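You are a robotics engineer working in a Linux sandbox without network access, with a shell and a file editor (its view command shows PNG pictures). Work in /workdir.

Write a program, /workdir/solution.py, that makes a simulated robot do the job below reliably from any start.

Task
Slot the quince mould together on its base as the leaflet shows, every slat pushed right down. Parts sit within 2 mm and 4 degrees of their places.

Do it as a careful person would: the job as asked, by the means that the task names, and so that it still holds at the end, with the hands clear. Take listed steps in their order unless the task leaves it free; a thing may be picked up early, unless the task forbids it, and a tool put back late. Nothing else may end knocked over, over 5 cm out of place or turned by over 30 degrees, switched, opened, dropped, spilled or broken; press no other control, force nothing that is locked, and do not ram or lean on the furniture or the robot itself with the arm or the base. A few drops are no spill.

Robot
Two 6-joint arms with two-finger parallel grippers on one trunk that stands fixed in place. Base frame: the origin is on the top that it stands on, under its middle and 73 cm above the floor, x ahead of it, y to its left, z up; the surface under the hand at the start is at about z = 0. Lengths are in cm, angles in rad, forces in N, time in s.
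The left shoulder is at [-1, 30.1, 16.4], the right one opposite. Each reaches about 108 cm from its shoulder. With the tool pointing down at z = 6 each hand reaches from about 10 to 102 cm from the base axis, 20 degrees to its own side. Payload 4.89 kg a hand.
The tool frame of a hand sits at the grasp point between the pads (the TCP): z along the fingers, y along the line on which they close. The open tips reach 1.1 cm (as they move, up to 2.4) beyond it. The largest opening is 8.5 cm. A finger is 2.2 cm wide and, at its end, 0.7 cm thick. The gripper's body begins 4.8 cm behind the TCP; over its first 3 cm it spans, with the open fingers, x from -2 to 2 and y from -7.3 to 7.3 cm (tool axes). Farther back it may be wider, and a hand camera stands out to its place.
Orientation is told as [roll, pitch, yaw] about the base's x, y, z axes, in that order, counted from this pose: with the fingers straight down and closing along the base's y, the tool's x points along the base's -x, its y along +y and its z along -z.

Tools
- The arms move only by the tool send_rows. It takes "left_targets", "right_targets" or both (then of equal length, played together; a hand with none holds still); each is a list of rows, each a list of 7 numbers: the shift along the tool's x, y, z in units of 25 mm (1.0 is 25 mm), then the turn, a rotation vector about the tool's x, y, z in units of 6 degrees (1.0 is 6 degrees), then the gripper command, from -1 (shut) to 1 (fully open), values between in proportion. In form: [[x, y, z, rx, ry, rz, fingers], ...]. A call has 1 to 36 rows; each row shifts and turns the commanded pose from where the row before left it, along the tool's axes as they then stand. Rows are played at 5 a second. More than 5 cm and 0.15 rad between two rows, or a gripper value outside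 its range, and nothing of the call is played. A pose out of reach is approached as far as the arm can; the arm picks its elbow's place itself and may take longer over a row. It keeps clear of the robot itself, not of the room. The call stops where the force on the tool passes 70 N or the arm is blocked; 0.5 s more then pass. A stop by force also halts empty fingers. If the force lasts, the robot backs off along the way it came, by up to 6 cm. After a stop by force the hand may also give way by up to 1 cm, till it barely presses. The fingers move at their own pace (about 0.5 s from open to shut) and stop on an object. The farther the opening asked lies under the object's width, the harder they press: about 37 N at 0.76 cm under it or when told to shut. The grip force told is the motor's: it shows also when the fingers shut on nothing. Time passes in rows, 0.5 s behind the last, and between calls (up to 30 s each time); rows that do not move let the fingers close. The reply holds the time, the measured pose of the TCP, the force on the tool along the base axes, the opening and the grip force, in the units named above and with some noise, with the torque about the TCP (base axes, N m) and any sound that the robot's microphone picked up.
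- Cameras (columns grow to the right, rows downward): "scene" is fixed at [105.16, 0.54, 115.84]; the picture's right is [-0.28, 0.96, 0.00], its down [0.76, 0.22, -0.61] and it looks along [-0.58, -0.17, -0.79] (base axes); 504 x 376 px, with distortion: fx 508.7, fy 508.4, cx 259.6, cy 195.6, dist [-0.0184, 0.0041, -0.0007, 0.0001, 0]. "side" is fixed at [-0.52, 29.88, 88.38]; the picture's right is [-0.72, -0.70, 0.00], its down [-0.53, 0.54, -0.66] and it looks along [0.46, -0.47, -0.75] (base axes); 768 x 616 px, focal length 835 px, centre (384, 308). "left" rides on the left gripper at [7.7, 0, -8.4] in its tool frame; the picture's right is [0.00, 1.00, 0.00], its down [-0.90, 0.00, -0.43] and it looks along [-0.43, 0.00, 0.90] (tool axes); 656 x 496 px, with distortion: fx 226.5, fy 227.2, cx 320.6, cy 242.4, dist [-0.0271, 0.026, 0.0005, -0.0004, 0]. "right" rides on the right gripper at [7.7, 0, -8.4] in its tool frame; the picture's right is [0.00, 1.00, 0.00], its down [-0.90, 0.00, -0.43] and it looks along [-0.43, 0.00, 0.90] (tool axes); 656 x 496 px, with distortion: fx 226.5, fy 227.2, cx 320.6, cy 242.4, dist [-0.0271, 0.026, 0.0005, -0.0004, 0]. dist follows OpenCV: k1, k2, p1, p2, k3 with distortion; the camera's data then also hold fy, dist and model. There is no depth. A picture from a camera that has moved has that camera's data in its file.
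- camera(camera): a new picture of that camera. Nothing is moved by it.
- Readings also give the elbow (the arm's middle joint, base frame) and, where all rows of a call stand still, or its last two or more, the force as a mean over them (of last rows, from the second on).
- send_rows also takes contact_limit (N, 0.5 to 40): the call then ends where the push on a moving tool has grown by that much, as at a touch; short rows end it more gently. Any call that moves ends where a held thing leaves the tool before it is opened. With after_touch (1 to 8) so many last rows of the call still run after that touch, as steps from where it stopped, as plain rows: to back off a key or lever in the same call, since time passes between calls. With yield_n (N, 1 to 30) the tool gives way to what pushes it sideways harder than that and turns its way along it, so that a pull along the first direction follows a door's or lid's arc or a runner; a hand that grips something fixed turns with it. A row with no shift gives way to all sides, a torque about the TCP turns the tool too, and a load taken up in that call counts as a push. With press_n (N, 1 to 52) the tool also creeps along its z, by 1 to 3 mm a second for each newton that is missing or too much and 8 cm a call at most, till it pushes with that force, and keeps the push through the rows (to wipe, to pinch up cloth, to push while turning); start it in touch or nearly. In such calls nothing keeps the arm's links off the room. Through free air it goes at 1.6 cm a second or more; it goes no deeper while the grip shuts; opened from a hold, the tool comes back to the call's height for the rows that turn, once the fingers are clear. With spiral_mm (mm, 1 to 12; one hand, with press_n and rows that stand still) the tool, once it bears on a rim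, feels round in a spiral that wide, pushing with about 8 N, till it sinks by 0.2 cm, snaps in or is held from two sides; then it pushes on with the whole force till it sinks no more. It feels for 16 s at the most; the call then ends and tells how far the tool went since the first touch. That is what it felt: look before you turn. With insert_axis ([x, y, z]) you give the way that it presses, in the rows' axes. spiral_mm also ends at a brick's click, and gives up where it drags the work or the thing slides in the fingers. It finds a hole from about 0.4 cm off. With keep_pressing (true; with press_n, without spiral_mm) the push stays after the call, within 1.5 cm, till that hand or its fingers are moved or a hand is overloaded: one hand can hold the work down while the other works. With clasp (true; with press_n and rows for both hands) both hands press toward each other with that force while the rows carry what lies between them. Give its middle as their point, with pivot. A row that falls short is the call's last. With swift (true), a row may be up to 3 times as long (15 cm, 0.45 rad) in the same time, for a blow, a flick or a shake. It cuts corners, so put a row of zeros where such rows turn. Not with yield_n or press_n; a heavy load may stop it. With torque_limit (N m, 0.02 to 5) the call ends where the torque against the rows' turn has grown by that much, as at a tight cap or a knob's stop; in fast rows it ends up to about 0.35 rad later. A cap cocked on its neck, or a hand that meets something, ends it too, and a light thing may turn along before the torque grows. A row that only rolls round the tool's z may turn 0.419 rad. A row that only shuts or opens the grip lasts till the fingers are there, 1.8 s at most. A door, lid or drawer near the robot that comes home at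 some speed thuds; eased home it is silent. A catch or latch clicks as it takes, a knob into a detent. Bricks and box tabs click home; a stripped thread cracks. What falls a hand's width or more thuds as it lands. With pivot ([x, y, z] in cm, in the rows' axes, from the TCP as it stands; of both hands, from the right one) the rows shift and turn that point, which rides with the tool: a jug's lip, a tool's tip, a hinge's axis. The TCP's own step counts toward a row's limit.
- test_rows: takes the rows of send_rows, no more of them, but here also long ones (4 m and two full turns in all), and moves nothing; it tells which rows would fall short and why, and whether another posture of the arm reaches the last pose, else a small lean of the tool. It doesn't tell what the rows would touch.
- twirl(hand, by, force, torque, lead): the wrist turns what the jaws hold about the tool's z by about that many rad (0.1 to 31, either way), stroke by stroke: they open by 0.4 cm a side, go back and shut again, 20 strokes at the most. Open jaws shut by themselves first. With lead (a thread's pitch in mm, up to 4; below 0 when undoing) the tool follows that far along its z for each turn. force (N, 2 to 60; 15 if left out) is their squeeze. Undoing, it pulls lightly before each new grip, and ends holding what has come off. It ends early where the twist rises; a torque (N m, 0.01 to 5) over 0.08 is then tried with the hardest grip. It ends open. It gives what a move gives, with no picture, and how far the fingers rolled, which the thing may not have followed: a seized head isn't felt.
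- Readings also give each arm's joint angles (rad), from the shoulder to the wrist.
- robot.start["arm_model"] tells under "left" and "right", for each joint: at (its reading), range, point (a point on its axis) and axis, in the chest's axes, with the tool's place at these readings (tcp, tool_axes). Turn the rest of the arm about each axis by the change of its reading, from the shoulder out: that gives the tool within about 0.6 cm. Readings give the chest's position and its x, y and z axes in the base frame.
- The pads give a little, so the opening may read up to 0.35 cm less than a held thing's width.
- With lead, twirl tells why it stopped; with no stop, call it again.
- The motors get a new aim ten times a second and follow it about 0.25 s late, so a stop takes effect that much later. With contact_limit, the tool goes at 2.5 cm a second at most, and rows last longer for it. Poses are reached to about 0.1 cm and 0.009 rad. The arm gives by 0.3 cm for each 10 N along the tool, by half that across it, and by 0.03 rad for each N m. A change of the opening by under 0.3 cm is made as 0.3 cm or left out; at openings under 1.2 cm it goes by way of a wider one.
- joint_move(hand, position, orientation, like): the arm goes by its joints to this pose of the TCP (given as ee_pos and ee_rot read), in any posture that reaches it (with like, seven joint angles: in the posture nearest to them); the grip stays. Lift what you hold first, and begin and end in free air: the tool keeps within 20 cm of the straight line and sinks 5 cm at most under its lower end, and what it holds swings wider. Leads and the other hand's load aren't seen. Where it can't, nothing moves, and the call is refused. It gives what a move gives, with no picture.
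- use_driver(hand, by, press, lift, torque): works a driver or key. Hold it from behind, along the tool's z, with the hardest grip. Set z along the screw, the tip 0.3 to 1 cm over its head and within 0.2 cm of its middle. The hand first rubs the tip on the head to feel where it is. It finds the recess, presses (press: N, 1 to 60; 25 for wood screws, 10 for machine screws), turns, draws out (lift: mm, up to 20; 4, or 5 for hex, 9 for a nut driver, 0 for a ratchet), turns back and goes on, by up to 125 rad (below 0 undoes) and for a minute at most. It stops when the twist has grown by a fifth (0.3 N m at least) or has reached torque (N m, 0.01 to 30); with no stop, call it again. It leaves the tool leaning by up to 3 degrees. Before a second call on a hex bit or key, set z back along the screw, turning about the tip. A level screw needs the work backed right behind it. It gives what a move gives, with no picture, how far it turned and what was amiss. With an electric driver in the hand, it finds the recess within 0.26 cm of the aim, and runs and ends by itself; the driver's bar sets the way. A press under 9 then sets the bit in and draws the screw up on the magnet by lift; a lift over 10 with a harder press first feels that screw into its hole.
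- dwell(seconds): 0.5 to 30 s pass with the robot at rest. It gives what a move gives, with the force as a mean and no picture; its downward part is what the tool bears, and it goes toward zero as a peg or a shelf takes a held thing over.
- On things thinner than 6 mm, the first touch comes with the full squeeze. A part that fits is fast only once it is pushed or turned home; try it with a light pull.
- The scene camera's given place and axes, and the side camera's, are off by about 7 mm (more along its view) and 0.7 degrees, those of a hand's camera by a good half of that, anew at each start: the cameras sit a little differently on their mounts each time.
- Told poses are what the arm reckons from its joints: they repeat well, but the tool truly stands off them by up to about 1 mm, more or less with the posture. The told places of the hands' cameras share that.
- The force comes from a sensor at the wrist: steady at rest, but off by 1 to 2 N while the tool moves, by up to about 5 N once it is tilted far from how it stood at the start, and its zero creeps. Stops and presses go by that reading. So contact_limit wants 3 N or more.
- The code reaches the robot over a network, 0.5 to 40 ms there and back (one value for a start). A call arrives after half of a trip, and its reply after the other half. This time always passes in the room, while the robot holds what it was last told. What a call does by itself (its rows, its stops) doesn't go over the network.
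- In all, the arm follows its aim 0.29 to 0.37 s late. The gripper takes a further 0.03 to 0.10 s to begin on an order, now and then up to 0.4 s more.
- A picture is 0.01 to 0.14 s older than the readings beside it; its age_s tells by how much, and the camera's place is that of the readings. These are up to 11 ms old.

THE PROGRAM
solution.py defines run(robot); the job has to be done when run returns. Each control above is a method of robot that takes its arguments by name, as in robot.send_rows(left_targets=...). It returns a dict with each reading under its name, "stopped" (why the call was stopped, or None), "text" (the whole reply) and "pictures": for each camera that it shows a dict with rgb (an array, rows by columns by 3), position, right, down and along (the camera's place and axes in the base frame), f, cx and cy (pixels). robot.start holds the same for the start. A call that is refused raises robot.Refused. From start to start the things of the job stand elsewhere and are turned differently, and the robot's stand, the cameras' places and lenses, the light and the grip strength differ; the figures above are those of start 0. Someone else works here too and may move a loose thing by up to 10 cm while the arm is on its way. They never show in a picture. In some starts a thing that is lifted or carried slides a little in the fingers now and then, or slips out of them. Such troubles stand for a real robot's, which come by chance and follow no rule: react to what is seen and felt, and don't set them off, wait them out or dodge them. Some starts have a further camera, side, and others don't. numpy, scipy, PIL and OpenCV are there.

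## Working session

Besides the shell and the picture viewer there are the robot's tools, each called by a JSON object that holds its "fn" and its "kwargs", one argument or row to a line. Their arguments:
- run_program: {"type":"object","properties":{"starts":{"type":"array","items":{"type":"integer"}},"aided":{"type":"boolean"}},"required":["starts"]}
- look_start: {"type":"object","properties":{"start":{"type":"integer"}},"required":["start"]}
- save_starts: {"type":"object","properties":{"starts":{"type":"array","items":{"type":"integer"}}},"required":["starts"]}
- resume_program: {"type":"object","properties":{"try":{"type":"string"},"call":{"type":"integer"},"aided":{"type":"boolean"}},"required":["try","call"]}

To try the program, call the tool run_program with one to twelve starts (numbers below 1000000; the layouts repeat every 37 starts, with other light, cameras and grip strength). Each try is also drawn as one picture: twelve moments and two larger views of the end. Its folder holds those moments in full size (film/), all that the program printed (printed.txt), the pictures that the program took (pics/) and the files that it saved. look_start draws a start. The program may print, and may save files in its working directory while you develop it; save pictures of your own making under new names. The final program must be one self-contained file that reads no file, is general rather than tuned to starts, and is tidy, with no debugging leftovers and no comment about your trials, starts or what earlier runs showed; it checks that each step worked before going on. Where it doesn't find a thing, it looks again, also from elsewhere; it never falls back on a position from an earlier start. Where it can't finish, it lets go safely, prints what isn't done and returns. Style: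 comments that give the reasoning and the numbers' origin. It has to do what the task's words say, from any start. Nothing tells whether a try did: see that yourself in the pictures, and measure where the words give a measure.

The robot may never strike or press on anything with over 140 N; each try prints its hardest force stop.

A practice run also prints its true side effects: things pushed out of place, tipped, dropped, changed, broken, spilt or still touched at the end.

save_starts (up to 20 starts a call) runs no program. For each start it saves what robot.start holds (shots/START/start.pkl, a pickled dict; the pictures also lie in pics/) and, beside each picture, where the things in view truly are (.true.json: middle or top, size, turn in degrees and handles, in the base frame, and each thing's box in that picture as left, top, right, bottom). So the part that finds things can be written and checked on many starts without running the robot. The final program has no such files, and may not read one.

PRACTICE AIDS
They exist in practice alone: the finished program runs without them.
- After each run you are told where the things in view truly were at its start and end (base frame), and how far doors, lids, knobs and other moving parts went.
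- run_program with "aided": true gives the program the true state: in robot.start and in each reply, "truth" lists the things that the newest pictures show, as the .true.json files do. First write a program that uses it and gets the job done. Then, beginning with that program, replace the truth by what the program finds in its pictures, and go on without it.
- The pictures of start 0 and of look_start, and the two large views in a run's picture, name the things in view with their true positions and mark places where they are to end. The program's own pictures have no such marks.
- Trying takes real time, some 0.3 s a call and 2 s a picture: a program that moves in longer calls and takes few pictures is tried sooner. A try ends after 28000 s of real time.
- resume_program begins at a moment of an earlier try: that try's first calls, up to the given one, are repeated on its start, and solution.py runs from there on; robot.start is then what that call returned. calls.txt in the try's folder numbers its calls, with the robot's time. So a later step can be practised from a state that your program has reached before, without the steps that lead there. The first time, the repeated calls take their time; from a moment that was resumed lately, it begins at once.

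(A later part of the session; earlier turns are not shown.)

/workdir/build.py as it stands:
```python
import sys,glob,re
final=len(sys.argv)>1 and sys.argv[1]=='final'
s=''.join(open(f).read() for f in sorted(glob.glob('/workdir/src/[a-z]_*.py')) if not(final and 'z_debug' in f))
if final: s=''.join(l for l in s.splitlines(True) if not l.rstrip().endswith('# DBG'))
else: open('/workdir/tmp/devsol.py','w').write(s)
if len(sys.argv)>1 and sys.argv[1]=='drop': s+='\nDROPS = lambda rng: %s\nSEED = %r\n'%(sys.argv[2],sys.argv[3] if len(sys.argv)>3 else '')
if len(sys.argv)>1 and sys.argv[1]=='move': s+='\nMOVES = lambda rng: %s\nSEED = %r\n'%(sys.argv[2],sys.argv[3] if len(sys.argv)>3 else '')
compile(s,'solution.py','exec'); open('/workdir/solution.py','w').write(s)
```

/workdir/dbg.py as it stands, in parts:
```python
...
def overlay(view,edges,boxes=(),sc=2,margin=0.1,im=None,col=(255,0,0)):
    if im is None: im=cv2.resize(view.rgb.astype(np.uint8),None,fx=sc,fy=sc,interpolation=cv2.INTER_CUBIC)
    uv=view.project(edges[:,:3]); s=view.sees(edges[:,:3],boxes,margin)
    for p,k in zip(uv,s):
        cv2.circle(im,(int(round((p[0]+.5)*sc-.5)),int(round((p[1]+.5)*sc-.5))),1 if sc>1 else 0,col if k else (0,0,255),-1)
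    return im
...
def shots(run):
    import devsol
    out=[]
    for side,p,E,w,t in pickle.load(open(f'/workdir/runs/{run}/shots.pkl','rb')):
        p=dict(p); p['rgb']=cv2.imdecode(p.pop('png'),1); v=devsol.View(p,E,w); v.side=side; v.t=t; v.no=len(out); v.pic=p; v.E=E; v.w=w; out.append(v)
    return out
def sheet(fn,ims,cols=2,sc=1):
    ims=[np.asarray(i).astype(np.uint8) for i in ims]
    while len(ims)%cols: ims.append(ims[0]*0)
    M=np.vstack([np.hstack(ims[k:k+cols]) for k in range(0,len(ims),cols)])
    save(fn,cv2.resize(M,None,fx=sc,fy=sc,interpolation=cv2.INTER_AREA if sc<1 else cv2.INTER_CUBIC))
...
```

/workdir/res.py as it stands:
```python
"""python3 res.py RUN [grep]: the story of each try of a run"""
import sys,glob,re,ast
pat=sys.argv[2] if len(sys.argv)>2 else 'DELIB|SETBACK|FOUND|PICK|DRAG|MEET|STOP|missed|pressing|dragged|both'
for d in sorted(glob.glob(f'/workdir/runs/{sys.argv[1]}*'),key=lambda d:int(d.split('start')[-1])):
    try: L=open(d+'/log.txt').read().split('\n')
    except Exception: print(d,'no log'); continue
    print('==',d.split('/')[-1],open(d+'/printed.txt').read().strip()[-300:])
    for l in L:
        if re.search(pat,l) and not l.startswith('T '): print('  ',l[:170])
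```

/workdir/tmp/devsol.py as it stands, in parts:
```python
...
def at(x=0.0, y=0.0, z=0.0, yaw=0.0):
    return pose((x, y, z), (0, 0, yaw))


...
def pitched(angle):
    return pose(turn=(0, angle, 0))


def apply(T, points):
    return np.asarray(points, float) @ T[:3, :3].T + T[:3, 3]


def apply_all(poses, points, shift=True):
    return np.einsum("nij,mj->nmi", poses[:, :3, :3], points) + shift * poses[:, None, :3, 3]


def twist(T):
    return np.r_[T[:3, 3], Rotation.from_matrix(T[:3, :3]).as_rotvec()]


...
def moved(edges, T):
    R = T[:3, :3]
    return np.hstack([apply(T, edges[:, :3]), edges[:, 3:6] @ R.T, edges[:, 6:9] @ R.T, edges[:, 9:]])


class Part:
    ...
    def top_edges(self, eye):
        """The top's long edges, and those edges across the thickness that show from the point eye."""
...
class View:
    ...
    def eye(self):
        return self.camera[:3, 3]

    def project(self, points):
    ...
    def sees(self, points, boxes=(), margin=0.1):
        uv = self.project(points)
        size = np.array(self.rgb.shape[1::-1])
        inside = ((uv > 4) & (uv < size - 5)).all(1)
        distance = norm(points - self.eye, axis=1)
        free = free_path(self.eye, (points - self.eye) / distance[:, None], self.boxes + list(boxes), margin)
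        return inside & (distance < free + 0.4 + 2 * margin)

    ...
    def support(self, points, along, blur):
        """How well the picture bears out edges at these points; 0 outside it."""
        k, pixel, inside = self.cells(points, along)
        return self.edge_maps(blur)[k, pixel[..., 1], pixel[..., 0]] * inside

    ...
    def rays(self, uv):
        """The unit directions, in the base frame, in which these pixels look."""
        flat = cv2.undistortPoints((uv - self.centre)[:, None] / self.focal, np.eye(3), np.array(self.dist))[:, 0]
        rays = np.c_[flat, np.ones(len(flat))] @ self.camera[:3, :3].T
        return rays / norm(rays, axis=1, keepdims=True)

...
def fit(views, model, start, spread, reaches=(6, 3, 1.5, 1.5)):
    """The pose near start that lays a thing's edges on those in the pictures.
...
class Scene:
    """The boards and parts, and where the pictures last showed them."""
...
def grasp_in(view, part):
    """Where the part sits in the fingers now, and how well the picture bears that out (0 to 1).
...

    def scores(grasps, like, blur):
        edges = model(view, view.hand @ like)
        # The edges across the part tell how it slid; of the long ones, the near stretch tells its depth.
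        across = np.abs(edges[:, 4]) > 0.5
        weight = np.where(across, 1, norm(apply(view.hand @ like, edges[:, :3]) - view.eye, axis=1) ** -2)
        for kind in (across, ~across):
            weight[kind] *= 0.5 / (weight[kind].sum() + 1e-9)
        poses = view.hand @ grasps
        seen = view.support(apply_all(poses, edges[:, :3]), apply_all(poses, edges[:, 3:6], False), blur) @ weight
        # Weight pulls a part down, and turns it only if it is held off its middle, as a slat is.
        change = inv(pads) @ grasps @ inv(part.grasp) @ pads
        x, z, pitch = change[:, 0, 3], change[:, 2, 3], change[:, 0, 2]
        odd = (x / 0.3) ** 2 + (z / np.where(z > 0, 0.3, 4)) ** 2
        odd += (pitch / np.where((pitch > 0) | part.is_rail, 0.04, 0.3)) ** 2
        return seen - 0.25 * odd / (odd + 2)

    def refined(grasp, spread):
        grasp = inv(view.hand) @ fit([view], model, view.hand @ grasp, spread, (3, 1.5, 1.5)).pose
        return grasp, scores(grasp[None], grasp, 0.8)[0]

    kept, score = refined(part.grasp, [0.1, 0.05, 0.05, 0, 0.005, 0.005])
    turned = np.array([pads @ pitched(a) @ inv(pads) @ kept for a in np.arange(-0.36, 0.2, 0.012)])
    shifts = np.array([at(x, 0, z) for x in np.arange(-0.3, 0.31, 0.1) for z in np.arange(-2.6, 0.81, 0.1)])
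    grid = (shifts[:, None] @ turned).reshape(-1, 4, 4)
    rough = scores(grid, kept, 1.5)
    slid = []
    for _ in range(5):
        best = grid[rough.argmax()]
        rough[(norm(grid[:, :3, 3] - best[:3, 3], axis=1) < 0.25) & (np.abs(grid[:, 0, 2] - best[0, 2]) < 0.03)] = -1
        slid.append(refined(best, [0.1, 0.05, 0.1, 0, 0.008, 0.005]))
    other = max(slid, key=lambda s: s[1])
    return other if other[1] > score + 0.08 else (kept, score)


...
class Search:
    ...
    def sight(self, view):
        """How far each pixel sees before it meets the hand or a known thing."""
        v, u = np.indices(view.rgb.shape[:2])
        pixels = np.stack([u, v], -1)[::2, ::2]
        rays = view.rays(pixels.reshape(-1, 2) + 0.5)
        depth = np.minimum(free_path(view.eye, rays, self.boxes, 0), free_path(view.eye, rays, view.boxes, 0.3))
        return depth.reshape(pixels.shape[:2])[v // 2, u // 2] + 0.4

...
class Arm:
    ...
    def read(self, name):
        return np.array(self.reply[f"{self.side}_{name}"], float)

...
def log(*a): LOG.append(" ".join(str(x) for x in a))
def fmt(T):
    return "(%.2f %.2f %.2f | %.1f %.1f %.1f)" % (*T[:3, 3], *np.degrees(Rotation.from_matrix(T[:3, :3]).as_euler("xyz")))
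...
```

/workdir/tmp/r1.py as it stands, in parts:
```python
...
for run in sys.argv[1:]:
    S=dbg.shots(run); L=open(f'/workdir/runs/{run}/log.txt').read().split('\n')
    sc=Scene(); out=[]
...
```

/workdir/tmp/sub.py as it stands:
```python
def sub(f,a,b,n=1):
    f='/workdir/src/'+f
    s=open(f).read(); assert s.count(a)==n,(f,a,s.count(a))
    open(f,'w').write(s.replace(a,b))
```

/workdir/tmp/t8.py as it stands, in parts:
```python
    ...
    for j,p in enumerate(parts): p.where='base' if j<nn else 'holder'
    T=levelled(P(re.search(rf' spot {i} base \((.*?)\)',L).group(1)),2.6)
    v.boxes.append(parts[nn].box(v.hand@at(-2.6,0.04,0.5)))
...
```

```bash
cd /workdir; python3 res.py 024 | cut -c1-130 | uniq -c | head -70; grep -v NOTE runs/024_start37/log.txt | sed -n 1,75p | cut -c1-120 | grep -v "^ spot [0-9] " | tail -52
```

```text
      1 == 024_start37 Not done (the first side rail met the groove's rim). Not in place: first side rail, second side rail, first thin sl
      2    SETBACK Setback("the first side rail met the groove's rim")
      1    SETBACK Setback("the far end of the first side rail met the groove's rim")
      1    SETBACK Setback("the first side rail met the groove's rim")
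      1    SETBACK Setback("the far end of the first side rail met the groove's rim")
      5    SETBACK Setback("the first side rail met the groove's rim")
      1    SETBACK Setback("the far end of the first side rail met the groove's rim")
      2    SETBACK Setback("the first side rail met the groove's rim")
      1    SETBACK Setback("the far end of the first side rail met the groove's rim")
      1    SETBACK Setback("the first side rail met the groove's rim")
      1    SETBACK Setback("the far end of the first side rail met the groove's rim")
      3    SETBACK Setback("the first side rail met the groove's rim")
      1    SETBACK Setback("the far end of the first side rail met the groove's rim")
      1    SETBACK Setback("the first side rail met the groove's rim")
      1 == 024_start38 
      1 == 024_start39 
      1 == 024_start40 
      1    SETBACK Setback('the first side rail is not in its place')
      1    FOUND first side rail [28, 29, 30, 31, 32, 33] (38.80 -11.94 4.86 | -7.3 2.0 68.8) 0.083
      1    PICK right roll 0 (0.00 0.00 -0.66 | 0.0 0.0 0.0) at (38.60 -11.79 6.78 | -7.3 2.0 68.8) 2.8 0.15
      1    FOUND middle rail [41, 42, 43, 44, 45, 46] (34.51 -8.89 4.41 | -10.7 -0.1 -111.1) 0.072
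      1    PICK left roll 0 (0.00 0.00 -0.67 | 0.0 0.0 0.0) at (34.85 -9.01 6.31 | 10.7 0.1 68.9) 2.4 0.28
      1    STOP 379.5 stopped in row 3 (left hand): the held thing left the tool; the commanded pose is now the measured one
      1    SETBACK Setback('the second side rail slipped out of the fingers')
      1    FOUND second side rail [73, 74, 75, 76, 77, 78] (37.06 21.49 3.40 | -0.1 -0.1 -178.5) 0.079
      1    PICK left roll 0 (0.00 0.00 -0.66 | 0.0 0.0 0.0) at (37.06 21.49 5.34 | 0.1 0.1 1.5) 2.8 -0.1
      1    STOP 430.2 stopped in row 4 (left hand): the held thing left the tool; the commanded pose is now the measured one
      1    SETBACK Setback('the second side rail slipped out of the fingers')
      1    FOUND second side rail [80, 81, 82, 83, 84, 85] (37.13 21.49 3.40 | 0.0 0.1 1.6) 0.079
      1    PICK left roll 0 (0.00 0.00 -0.66 | 0.0 0.0 0.0) at (37.13 21.49 5.34 | 0.0 0.1 1.6) 2.8 -0.1
      1    STOP 483.6 stopped in row 4 (left hand): the held thing left the tool; the commanded pose is now the measured one
      1    SETBACK Setback('the second side rail slipped out of the fingers')
      1    FOUND second side rail [87, 88, 89, 90, 91, 92] (37.28 21.49 3.38 | 0.1 0.0 1.8) 0.079
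      1    PICK left roll 0 (0.00 0.00 -0.66 | 0.0 0.0 0.0) at (37.28 21.49 5.32 | 0.1 0.0 1.8) 2.8 -0.1
      1 == 024_start41 
      1 == 024_start42 
      1 == 024_start43 
      1 == 024_start44 
      1 == 024_start45 
      1 == 024_start46 
      1    STOP 217.4 stopped in row 6 (right hand): the held thing left the tool; the commanded pose is now the measured one
      1    SETBACK Setback('the second thin slat slipped out of the fingers')
      1    FOUND second thin slat [41, 42, 43, 44, 45, 46] (40.54 -37.65 2.04 | -89.8 -0.1 0.6) 0.165
      1    PICK right roll 1 (-2.60 -2.08 -2.25 | 90.0 0.0 0.0) at (37.94 -37.69 4.12 | 0.2 -0.1 0.6) 6.3 1.49
      1    MEET right (25.40 -1.47 26.47 | 45.0 0.0 0.0) taker roll 0 (2.60 0.00 -0.47 | 0.0 0.0 0.0) (30.60 1.26 26.26 | -45.0 0.0 0.0)
      1      both [-2.4 -0.7 -2.2] [ 0.4 -1.3  2. ]
      1 == 024_start47 
      1 == 024_start48 
 spot 15 base (35.18 -8.90 2.59 | 0.2 0.1 -87.1) 0.98 734
 err [ 0.239 -0.106  6.177] [0.    0.005 0.006]
 grasp 16 (-0.04 0.03 0.40 | -0.0 0.1 0.1) 0.53 w 0.61
 spot 16 base (35.18 -8.92 2.59 | 0.2 0.0 -87.1) 0.96 505
 err [-0.014 -0.006 -0.01 ] [0.001 0.006 0.005]
  load [ 0.4 -0.5  0.4] 0.5
  slid [ 0.6 -3.7  0.2] 3.7
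  load [ 0.9 -2.   0.9] 2.0
  down -0.01
 spot 17 base (35.17 -8.90 2.60 | 0.3 0.0 -87.1) 0.97 644
SEATED? middle rail [17] [0.002 0.023 0.116] 0.68 137
 spot 18 rail holder (32.60 16.40 1.78 | 0.2 -0.1 0.1) 0.72 526
 part 19 (0.03 0.02 -0.02 | 0.0 0.2 0.0) 0.79 143
 grasp 20 (-0.01 0.01 0.62 | -0.2 -0.0 0.1) 0.75 w 1.01
 grasp 21 (-0.01 0.03 0.62 | -0.2 0.0 0.1) 0.49 w 1.01
 spot 21 base (35.18 -8.89 2.59 | 0.1 0.1 -87.1) 0.84 503
 err [0.291 0.001 6.418] [-0.003 -0.002 -0.001]
 grasp 22 (-0.06 0.02 -0.28 | -0.2 0.1 -0.0) 0.33 w 1.01
 spot 22 base (35.19 -8.90 2.56 | -0.0 0.1 -87.1) 0.84 344
 err [-0.161  0.07  -0.63 ] [-0.003  0.002 -0.002]
 grasp 23 (-0.06 0.03 -0.28 | -0.2 0.2 -0.0) 0.33 w 1.01
 spot 23 base (35.19 -8.91 2.59 | -0.0 0.1 -87.1) 0.85 361
 err [-0.001  0.006 -0.172] [-0.003  0.001 -0.002]
 grasp 24 (-0.05 0.03 -0.28 | -0.2 0.2 -0.0) 0.35 w 1.01
 spot 24 base (35.20 -8.91 2.61 | -0.0 0.1 -87.1) 0.85 361
 err [-0.046 -0.021 -0.021] [-0.003  0.001 -0.002]
  load [-0.3  0.2  4.8] -0.2
SETBACK Setback("the first side rail met the groove's rim")
 grasp 25 (-0.06 0.02 -0.29 | -0.2 0.2 -0.1) 0.22 w 1.01
 spot 25 base (35.17 -8.90 2.61 | 0.0 0.1 -87.1) 0.89 524
 err [0.269 0.033 5.458] [-0.003  0.002 -0.002]
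 grasp 26 (-0.05 0.02 -0.28 | -0.2 0.2 0.0) 0.34 w 1.01
 spot 26 base (35.18 -8.90 2.58 | -0.0 0.1 -87.1) 0.8 345
 err [-0.024 -0.001  0.017] [ 0.004  0.002 -0.001]
  load [ 0.6 -0.3  4.1] 0.3
SETBACK Setback("the first side rail met the groove's rim")
 grasp 27 (-0.06 0.02 -0.29 | -0.2 0.3 -0.1) 0.22 w 1.01
 spot 27 base (35.18 -8.90 2.63 | -0.0 0.1 -87.1) 0.89 527
 err [0.241 0.058 5.523] [ 0.003  0.002 -0.003]
 grasp 28 (-0.06 0.02 -0.28 | -0.2 0.3 0.0) 0.34 w 1.01
 spot 28 base (35.20 -8.90 2.61 | 0.0 0.1 -87.1) 0.82 351
 err [-0.067 -0.01   0.073] [ 0.004  0.003 -0.001]
  load [-0.3 -0.7  1.6] 0.7
  slid [-0.3 -1.5  4. ] 1.5
  load [-1.9  4.6 16.4] -4.7
SETBACK Setback("the far end of the first side rail met the groove's rim")
 grasp 29 (-0.05 0.04 -0.29 | -0.2 0.3 -0.1) 0.23 w 1.01
 spot 29 base (35.20 -8.88 2.61 | 0.0 0.1 -87.1) 0.87 519
 err [0.253 0.042 5.48 ] [-0.001 -0.002 -0.002]
 grasp 30 (-0.06 0.04 -0.31 | -0.2 0.2 0.1) 0.37 w 1.01
 spot 30 base (35.20 -8.91 2.60 | -0.0 0.1 -87.1) 0.84 357
 err [-0.047 -0.02  -0.014] [-0.001 -0.003  0.001]
```

```bash
cd /workdir && cat > tmp/g1.py <<'E'
import sys; sys.path.insert(0,'/workdir'); import dbg,numpy as np
from devsol import *
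S=dbg.shots('024_start37'); sc=Scene(); p=sc.rails[1]
ims=[]
for k,g in ((21,at(-0.01,0.03,0.62)),(22,at(-0.06,0.02,-0.28))):
    v=S[k]; T=v.hand@g
    ims.append(dbg.overlay(v,moved(p.top_edges(apply(inv(T),v.eye)),T),sc=2)[:800,350:950])
dbg.sheet('/workdir/tmp/a.png',ims,2,1)
E
python3 tmp/g1.py
```

```text
(no output)
```

View /workdir/tmp/a.png

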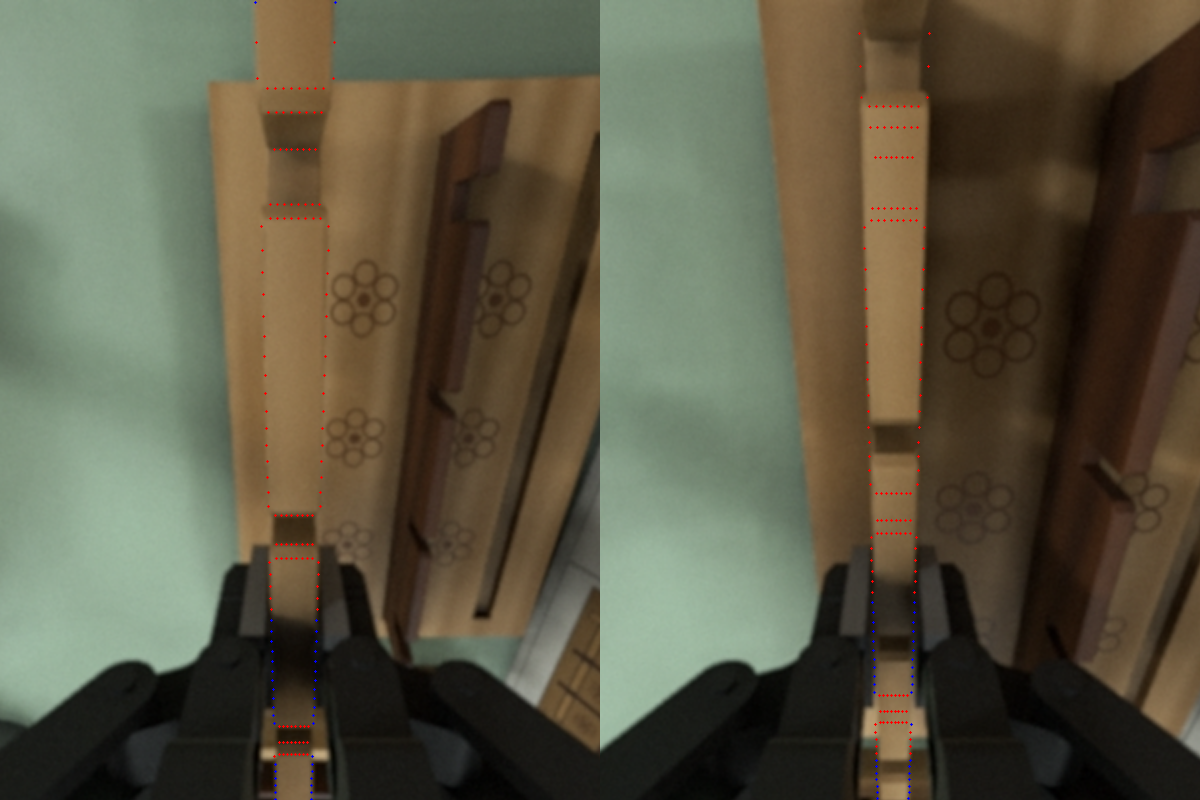

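```bash
cd /workdir && cat > tmp/g2.py <<'E'
import sys,re,time; sys.path.insert(0,'/workdir'); import dbg,numpy as np
from devsol import *
def wide(view,part):
    def model(view,T):
        edges=part.top_edges(apply(inv(T),view.eye)); points=apply(T,edges[:,:3])
        return edges[view.sees(points,margin=0)&(np.abs(apply(inv(view.hand),points)[:,0])>1.5)]
    def scores(grasps,like,blur,sub=1):
        edges=model(view,view.hand@like)[::sub]
        across=np.abs(edges[:,4])>0.5
        w=np.where(across,1,norm(apply(view.hand@like,edges[:,:3])-view.eye,axis=1)**-2)
        for kind in (across,~across): w[kind]*=0.5/(w[kind].sum()+1e-9)
        P=view.hand@grasps
        return view.support(apply_all(P,edges[:,:3]),apply_all(P,edges[:,3:6],False),blur)@w
    pads=at(z=-1.3); out=[]
    for x in np.arange(-3,3.1,0.5):
        g0=at(x)@part.hold@at(y=0.03)
        turned=np.array([pads@pitched(a)@inv(pads)@g0 for a in np.arange(-0.3,0.3,0.012)])
        shifts=np.array([at(x,0,z) for x in np.arange(-0.2,0.21,0.1) for z in np.arange(-2.4,0.81,0.1)])
        grid=(shifts[:,None]@turned).reshape(-1,4,4); r=scores(grid,g0,1.5,3)
        for _ in range(3):
            b=grid[r.argmax()]; r[(norm(grid[:,:3,3]-b[:3,3],axis=1)<0.25)&(np.abs(grid[:,0,2]-b[0,2])<0.03)]=-1
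            g=inv(view.hand)@fit([view],model,view.hand@b,[0.1,0.05,0.1,0,0.008,0.005],(3,1.5,1.5)).pose
            out.append((scores(g[None],g,0.8)[0],g))
    out.sort(key=lambda o:-o[0]); return out
if __name__=='__main__':
  for a in sys.argv[1:]:
    run,ks,pi=a.split(':'); S=dbg.shots(run); part=Scene().parts[int(pi)]
    for k in ks.split(','):
        t=time.time(); o=wide(S[int(k)],part)
        print(run,k,' '.join('%.2f%s'%(s,fmt(g)) for s,g in o[:3]),round(time.time()-t,1))
E
grep " grasp" runs/024_start40/log.txt | head -16 | cut -c1-70; python3 tmp/g2.py 024_start37:20,21,22,23,25:1 024_start40:21,22,23,24,25,26:1; for f in runs/02[134]*/log.txt; do awk -v f=$f '/^ grasp/{ if ($(NF-2)<0.5) c++ } END{ if (c) print f,c}' $f; done
```

```text
 grasp 14 (0.01 0.00 0.65 | -0.1 -0.2 -0.1) 0.67 w 0.59
 grasp 15 (0.02 0.02 0.66 | -0.1 -0.2 -0.1) 0.58 w 0.59
 grasp 16 (0.02 0.04 0.67 | -0.1 -0.2 -0.0) 0.69 w 0.59
 grasp 17 (0.02 0.04 0.68 | -0.1 -0.3 0.0) 0.73 w 0.59
 grasp 21 (0.03 0.01 0.74 | -0.1 -0.1 -0.2) 0.75 w 1.0
 grasp 22 (0.05 -0.01 -0.29 | -0.1 -0.2 -0.2) 0.44 w 1.0
 grasp 23 (0.05 -0.02 -0.29 | -0.1 -0.2 -0.2) 0.4 w 1.0
 grasp 24 (0.05 -0.02 -0.29 | -0.1 -0.2 -0.2) 0.42 w 1.0
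 grasp 25 (0.05 -0.02 -0.29 | -0.1 -0.3 -0.3) 0.39 w 1.0
 grasp 26 (0.05 -0.03 -0.29 | -0.1 -0.3 -0.3) 0.41 w 1.0
 grasp 48 (-0.02 0.03 0.68 | 0.0 0.1 0.1) 0.61 w 0.59
 grasp 49 (-0.02 0.04 0.69 | 0.0 0.1 0.1) 0.65 w 0.59
 grasp 50 (-0.01 0.04 0.71 | 0.0 0.1 0.1) 0.64 w 0.59
 grasp 51 (0.00 0.04 0.76 | -0.0 0.2 0.1) 0.68 w 0.59
 grasp 52 (0.01 0.04 0.77 | -0.0 0.2 0.0) 0.66 w 0.59
 grasp 53 (0.00 0.04 0.77 | -0.0 0.2 0.0) 0.68 w 0.59
024_start37 20 0.76(-0.01 0.01 0.62 | 0.0 0.1 0.1) 0.69(-0.06 0.01 0.84 | -0.0 -2.2 0.1) 0.66(-0.16 0.01 0.80 | 0.0 1.1 0.0) 2.4
024_start37 21 0.49(-0.01 0.03 0.62 | 0.0 0.0 0.1) 0.42(0.05 0.03 0.40 | 0.0 2.7 0.0) 0.39(0.14 0.02 0.44 | 0.0 -1.1 -0.0) 2.3
024_start37 22 0.69(-1.54 0.03 -0.79 | 0.0 4.4 0.1) 0.61(-1.52 0.03 -0.99 | -0.0 7.5 -0.0) 0.58(-1.52 0.01 -1.14 | -0.0 10.0 -0.1) 2.3
024_start37 23 0.70(-1.54 0.03 -0.77 | 0.0 4.3 0.0) 0.60(-1.52 0.03 -0.99 | -0.0 7.5 -0.0) 0.59(-1.50 0.03 -0.76 | -0.0 5.7 -0.0) 2.3
024_start37 25 0.52(-1.54 0.03 -0.78 | 0.0 4.4 0.1) 0.43(-1.52 0.02 -0.99 | -0.0 7.4 -0.1) 0.43(-1.49 0.02 -0.71 | 0.0 0.7 0.2) 2.3
024_start40 21 0.76(-0.00 0.02 0.86 | 0.0 -1.3 -0.1) 0.74(0.04 0.02 0.66 | -0.0 0.7 -0.1) 0.56(-0.04 0.02 0.22 | -0.0 1.4 -0.0) 2.1
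024_start40 22 0.60(-0.52 0.04 0.22 | -0.0 -0.2 0.0) 0.56(-0.55 0.03 0.34 | -0.0 -1.4 0.0) 0.54(-0.63 0.02 -0.13 | -0.0 -0.8 0.0) 2.1
024_start40 23 0.78(-0.52 0.03 0.23 | 0.0 -0.2 -0.0) 0.69(-0.55 0.04 0.37 | 0.0 -1.6 -0.0) 0.63(-0.67 0.04 0.73 | -0.0 -5.1 0.0) 2.2
024_start40 24 0.76(-0.52 0.04 0.22 | 0.0 -0.2 -0.0) 0.71(-0.55 0.04 0.34 | 0.0 -1.4 -0.0) 0.66(-0.68 0.04 0.73 | -0.0 -5.1 0.0) 2.2
024_start40 25 0.73(-0.53 0.04 0.25 | 0.0 -0.5 -0.0) 0.69(-0.56 0.04 0.39 | 0.0 -1.9 -0.0) 0.61(-0.53 0.03 -0.21 | -0.0 2.3 -0.0) 2.2
024_start40 26 0.76(-0.52 0.04 0.22 | 0.0 -0.2 -0.0) 0.68(-0.55 0.04 0.34 | 0.0 -1.4 -0.0) 0.63(-0.53 0.03 -0.22 | -0.0 2.4 -0.0) 2.2
runs/021_start4/log.txt 1
runs/021_start8/log.txt 4
runs/023_start13/log.txt 1
runs/024_start37/log.txt 57
runs/024_start40/log.txt 5
```

```bash
cd /workdir && nproc && python3 - <<'E'
import sys; sys.path.insert(0,'tmp')
from sub import sub
b='b_scene.py'
sub(b,'''    def scores(grasps, like, blur):
        edges = model(view, view.hand @ like)
''','''    def scores(grasps, like, blur, every=1):
        edges = model(view, view.hand @ like)[::every]
''')
sub(b,'''        # Weight pulls a part down, and turns it only if it is held off its middle, as a slat is.
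        change = inv(pads) @ grasps @ inv(part.grasp) @ pads
        x, z, pitch = change[:, 0, 3], change[:, 2, 3], change[:, 0, 2]
        odd = (x / 0.3) ** 2 + (z / np.where(z > 0, 0.3, 4)) ** 2
        odd += (pitch / np.where((pitch > 0) | part.is_rail, 0.04, 0.3)) ** 2
        return seen - 0.25 * odd / (odd + 2)
''','''        # Weight pulls a part down. The farther it sinks, the more it may also have shifted along and turned.
        change = inv(pads) @ grasps @ inv(part.grasp) @ pads
        x, z, pitch = change[:, 0, 3], change[:, 2, 3], change[:, 0, 2]
        sunk = np.maximum(-z, 0)
        odd = (x / (0.3 + sunk)) ** 2 + (z / np.where(z > 0, 0.3, 4)) ** 2 + (pitch / (0.04 + 0.12 * sunk)) ** 2
        return seen - 0.25 * odd / (odd + 2)
''')
sub(b,'''    turned = np.array([pads @ pitched(a) @ inv(pads) @ kept for a in np.arange(-0.36, 0.2, 0.012)])
    shifts = np.array([at(x, 0, z) for x in np.arange(-0.3, 0.31, 0.1) for z in np.arange(-2.6, 0.81, 0.1)])
    grid = (shifts[:, None] @ turned).reshape(-1, 4, 4)
    rough = scores(grid, kept, 1.5)
    slid = []
    for _ in range(5):
''','''    turned = np.array([pads @ pitched(a) @ inv(pads) @ kept for a in np.arange(-0.3, 0.25, 0.012)])
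    grid, rough = [], []
    for x in np.arange(-2.5, 2.6, 0.5):  # Each stretch has other edges in sight.
        shifts = [at(x + dx, 0, z) for dx in np.arange(-0.2, 0.21, 0.1) for z in np.arange(-2.6, 0.9 - abs(x), 0.1)]
        grid.append((np.array(shifts)[:, None] @ turned).reshape(-1, 4, 4))
        rough.append(scores(grid[-1], at(x, 0, -abs(x)) @ kept, 1.5, every=3))
    grid, rough = np.vstack(grid), np.concatenate(rough)
    slid = []
    for _ in range(10):
''')
E
python3 build.py && cat > tmp/g3.py <<'E'
"""replay grasp_in over all logged carries; print where it differs from the log"""
import os; os.environ['OMP_NUM_THREADS']=os.environ['OPENBLAS_NUM_THREADS']='1'
import sys,re,time,glob; sys.path.insert(0,'/workdir'); import dbg,numpy as np
from devsol import *
from multiprocessing import Pool
def parse(l):
    v=[float(x) for x in re.search(r'\((.*?)\)',l)[1].replace('|','').split()]
    T=np.eye(4); T[:3,3]=v[:3]; T[:3,:3]=Rotation.from_euler('xyz',v[3:],degrees=True).as_matrix(); return T
def one(run):
    S=dbg.shots(run); L=open(f'/workdir/runs/{run}/log.txt').read().split('\n'); sc=Scene(); out=[]; part=None; n=0; t0=time.time(); tr={}
    for l in L:
        if l.startswith('T '): tr[int(l.split()[1])]=l
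        if l.startswith((' part','PICK','MEET')): part=None
        if not l.startswith(' grasp'): continue
        k=int(l.split()[1]); G=parse(l); w=float(l.split()[-1]); old=float(l.split()[-3])
        if w>2 or w<0.3: continue
        if part is None:
            part=Scene().parts[{(0,0):0,(0,1):1,(1,0):3,(1,1):5}[int(abs(G[0,3])>1.5),int(w>0.8)]]; part.grasp=G; c=0
        c+=1
        if c>8: continue
        before=part.grasp; part.grasp,s=grasp_in(S[k],part); n+=1
        d=twist(inv(G)@part.grasp); ch=twist(inv(before)@part.grasp)
        if norm(ch[:3])>0.15 or abs(ch[4])>0.02 or s<0.45 or (c==2 and norm(d[:3])>0.15):
            t=''
            if k in tr:
                H=S[k].hand; th=eval(tr[k][tr[k].index('[('):]); cen=apply(H@part.grasp,(0,0,-part.height/2))
                q=min(th,key=lambda q:norm(np.array(q[1])-cen)); t='truth-est %s tilt %s est %.1f'%((H[:3,:3].T@(q[1]-cen)).round(1),q[3],np.degrees(np.arccos((H@part.grasp)[2,2])))
            out.append('%s %d %s new %.2f %s | old %.2f %s %s'%(run,k,part.name[-9:],s,fmt(part.grasp),old,'same' if norm(d[:3])<0.1 else fmt(G),t))
    return out,n,time.time()-t0
runs=sorted(os.path.basename(d) for p in sys.argv[1:] for d in glob.glob(f'/workdir/runs/{p}*'))
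R=Pool().map(one,runs,1)
for o,n,t in R:
    for l in o: print(l)
print(sum(r[1] for r in R),'looks',sum(r[2] for r in R)/sum(r[1] for r in R),'s each')
E
timeout 560 python3 tmp/g3.py 021 024 014 > tmp/g3.txt 2>&1; wc -l tmp/g3.txt; cut -c1-190 tmp/g3.txt | head -60
```

```text
2
26 tmp/g3.txt
014_start5 64  end slat new 0.52 (0.88 0.06 -1.02 | 0.0 -4.7 -0.2) | old 0.53 (2.09 0.04 -0.66 | -0.0 -8.9 -0.3) truth-est [ 1.2 -0.   1.4] tilt 2 est 2.8
014_start5 65  end slat new 0.61 (1.64 0.10 -2.89 | 0.0 -6.8 -0.3) | old 0.42 (2.10 0.04 -0.65 | 0.1 -8.9 -0.4) truth-est [ 0.4 -0.1  3.2] tilt 10 est 2.3
014_start6 37 thin slat new 0.83 (-2.95 0.06 -0.22 | -0.1 -4.1 0.1) | old 0.80 (-2.86 0.04 0.13 | -0.1 -4.7 -0.0) truth-est [ 0.1 -0.2  0.3] tilt 6 est 3.9
014_start6 45 thin slat new 0.78 (-2.88 0.08 -0.81 | -0.2 -5.6 0.5) | old 0.79 (-3.00 0.04 -0.32 | -0.2 -10.3 0.1) truth-est [-0.  -0.3  0.5] tilt 8 est 0.9
014_start6 53 thin slat new 0.67 (-2.86 0.11 -1.44 | -0.2 -4.4 0.9) | old 0.90 (-3.00 0.07 -0.93 | -0.2 -9.8 0.4) truth-est [ 0.  -0.2  0.9] tilt 5 est 5.9
021_start1 15 ddle rail new 0.71 (-0.01 0.01 0.30 | 0.2 -0.3 -0.2) | old 0.70 same truth-est [-0. -0. -0.] tilt 3 est 2.7
021_start6 28 side rail new 0.70 (-0.07 0.07 0.15 | -0.0 -0.0 0.3) | old 0.68 same truth-est [-0.  -0.1 -0. ] tilt 2 est 2.4
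021_start8 75 side rail new 0.22 (2.08 -0.03 -2.69 | -0.0 -5.7 0.5) | old 0.31 (-2.60 0.08 0.44 | 0.0 0.0 0.1) truth-est [-5.  -0.1  3.4] tilt 2 est 5.4
021_start8 76 side rail new 0.30 (2.01 -0.03 -2.71 | -0.1 -5.7 0.6) | old 0.35 (-2.60 0.08 0.43 | 0.0 -0.1 0.1) truth-est [ 0.7  3.  -2.2] tilt 0 est 5.5
021_start8 77 side rail new 0.28 (1.99 -0.03 -2.72 | -0.1 -5.7 0.6) | old 0.42 (-2.67 0.05 0.01 | 0.0 -0.2 0.0) truth-est [ 0.7  3.  -2.2] tilt 0 est 5.5
021_start8 78 side rail new 0.29 (1.90 -0.02 -2.74 | -0.1 -5.7 0.6) | old 0.36 (-2.67 0.05 0.01 | 0.0 -0.2 0.0) truth-est [ 0.8  3.1 -2.6] tilt 0 est 5.5
021_start8 96  end slat new 0.81 (-2.61 0.01 0.17 | -0.2 -0.6 -0.1) | old 0.83 (-2.69 0.01 0.28 | -0.2 -3.3 0.0) truth-est [-0.1  0.1  0.1] tilt 3 est 0.8
024_start37 15 ddle rail new 0.55 (-0.08 0.03 -0.24 | 0.0 1.3 0.1) | old 0.58 (-0.05 0.02 0.41 | -0.0 0.1 0.1) 
024_start37 22 side rail new 0.60 (-1.54 0.03 -0.79 | -0.2 4.4 0.1) | old 0.33 (-0.06 0.02 -0.28 | -0.2 0.1 0.0) 
024_start38 56  end slat new 0.76 (-2.84 0.05 0.12 | 0.1 -3.9 -0.0) | old 0.87 same 
024_start39 49 thin slat new 0.73 (-2.70 0.07 0.40 | -0.4 -1.3 0.0) | old 0.76 same 
024_start40 22 side rail new 0.57 (-0.53 0.03 0.26 | -0.1 -0.8 -0.1) | old 0.44 (0.05 -0.01 -0.29 | -0.1 -0.2 -0.2) 
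024_start40 62 ddle rail new 0.29 (0.07 0.01 0.78 | -0.0 -0.1 0.1) | old 0.58 (0.04 0.02 0.64 | 0.0 0.0 0.0) 
024_start40 127  end slat new 0.84 (-2.74 0.03 -0.23 | -0.1 -3.0 0.1) | old 0.87 (-2.83 0.02 -0.03 | -0.1 -6.4 0.1) 
024_start43 17 ddle rail new 0.58 (-0.17 0.02 0.33 | 0.1 -1.4 0.1) | old 0.59 same 
024_start43 46 thin slat new 0.56 (-2.59 0.05 -0.42 | -0.4 -0.8 0.1) | old 0.84 (-2.66 0.05 -0.25 | -0.4 -3.5 0.0) 
024_start46 15 ddle rail new 0.63 (-0.01 0.03 0.31 | -0.1 0.3 0.1) | old 0.67 same 
024_start46 35 thin slat new 0.80 (-2.72 0.05 0.07 | -0.2 -1.8 0.2) | old 0.83 same 
024_start46 62  end slat new 0.70 (-2.68 0.03 0.10 | 0.2 -0.7 0.0) | old 0.74 same 
024_start47 38 thin slat new 0.85 (-2.85 0.03 -0.76 | 0.3 -9.3 -0.1) | old 0.76 (-2.64 0.00 -0.05 | 0.3 -8.6 -0.2) 
661 looks 0.9802284684375988 s each
```

```bash
cd /workdir && cat > tmp/g1.py <<'E'
import sys; sys.path.insert(0,'/workdir'); import dbg,numpy as np,cv2
from devsol import *
ims=[]
def G(x,y,z,p): return at(x,y,z)@pitched(np.radians(p))
for run,k,pi,gs in (('014_start6',36,3,[G(-2.7,.04,.52,0)]),('014_start6',37,3,[G(-2.86,.04,.13,-4.7),G(-2.95,.06,-.22,-4.1)]),('014_start6',53,3,[G(-3,.07,-.93,-9.8),G(-2.86,.11,-1.44,-4.4)]),
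   ('024_start43',46,3,[G(-2.66,.05,-.25,-3.5),G(-2.59,.05,-.42,-.8)]),('024_start47',38,3,[G(-2.64,0,-.05,-8.6),G(-2.85,.03,-.76,-9.3)]),('024_start40',127,5,[G(-2.83,.02,-.03,-6.4),G(-2.74,.03,-.23,-3)]),('014_start5',65,5,[G(2.1,.04,-.65,-8.9)])):
    v=dbg.shots(run)[k]; p=Scene().parts[pi]
    im=cv2.resize((255*(v.rgb/255)**0.6).astype(np.uint8),None,fx=2.4,fy=2.4,interpolation=cv2.INTER_CUBIC)
    for g,c,s in zip(gs,((255,0,0),(0,255,255)),(-1,1)):
        T=v.hand@g
        for x in (-7.5,7.5):
            uv=(v.project(apply(T,[(x,s*0.6,0),(x,s*1.6,0)]))+.5)*2.4-.5
            cv2.line(im,tuple(uv[0].round().astype(int)),tuple(uv[1].round().astype(int)),c,1)
    ims.append(im[:1150,680:880])
dbg.sheet('/workdir/tmp/a.png',ims,7,1)
E
python3 tmp/g1.py
```

```text
(no output)
```

View /workdir/tmp/a.png

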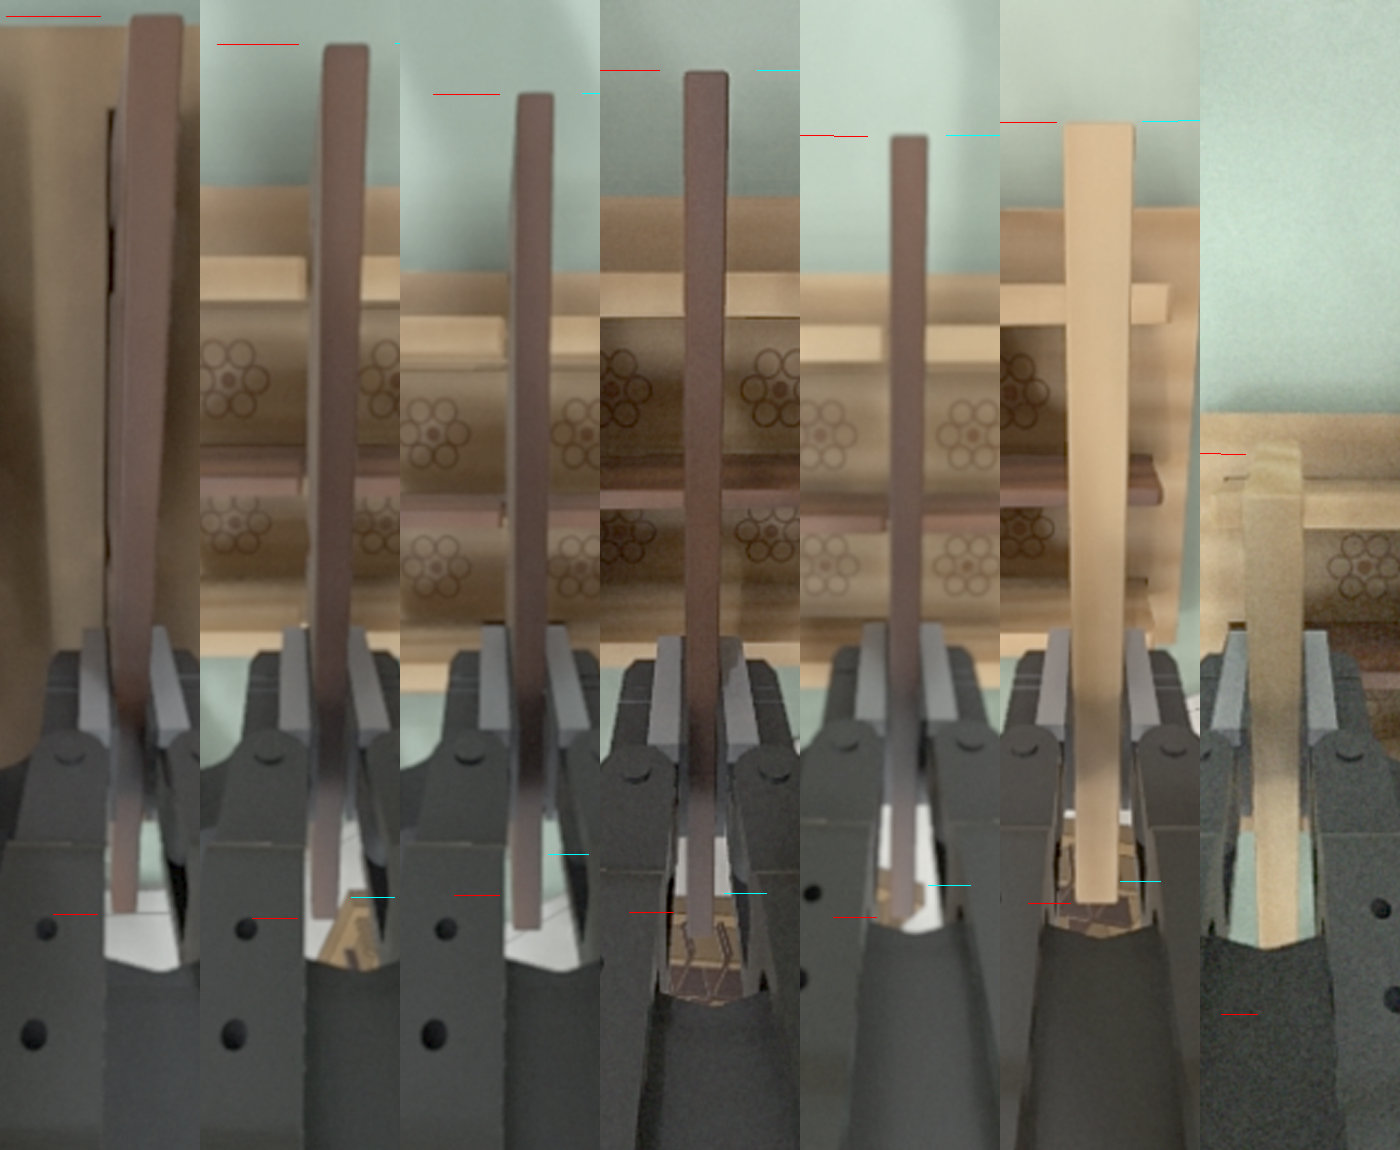

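```bash
cd /workdir && cat > tmp/g4.py <<'E'
import sys; sys.path.insert(0,'/workdir'); import dbg,numpy as np,cv2
from devsol import *
for run,k,u,v_ in (('014_start6',36,125,962),('024_start43',46,80,996),('024_start47',38,75,927),('024_start40',127,80,930),('014_start5',65,60,942)):
    v=dbg.shots(run)[k]; r=v.rays(np.array([[(u+680+.5)/2.4-.5,(v_+.5)/2.4-.5]]))[0]@v.hand[:3,:3]; e=apply(inv(v.hand),v.eye)
    print(run,e,'z at x=-2: %.2f'%(e[2]+r[2]*(-2-e[0])/r[0]),'x at z=4.8: %.2f'%(e[0]+r[0]*(4.8-e[2])/r[2]))
E
python3 tmp/g4.py
```

```text
014_start6 [-7.246 -0.685  8.37 ] z at x=-2: 5.40 x at z=4.8: -0.93
024_start43 [-7.351 -0.174  8.103] z at x=-2: 5.39 x at z=4.8: -0.85
024_start47 [-7.629 -0.29   8.92 ] z at x=-2: 5.47 x at z=4.8: -0.91
024_start40 [-7.751 -0.064  8.973] z at x=-2: 5.47 x at z=4.8: -0.90
014_start5 [-7.593  0.308  8.905] z at x=-2: 5.53 x at z=4.8: -0.79
```

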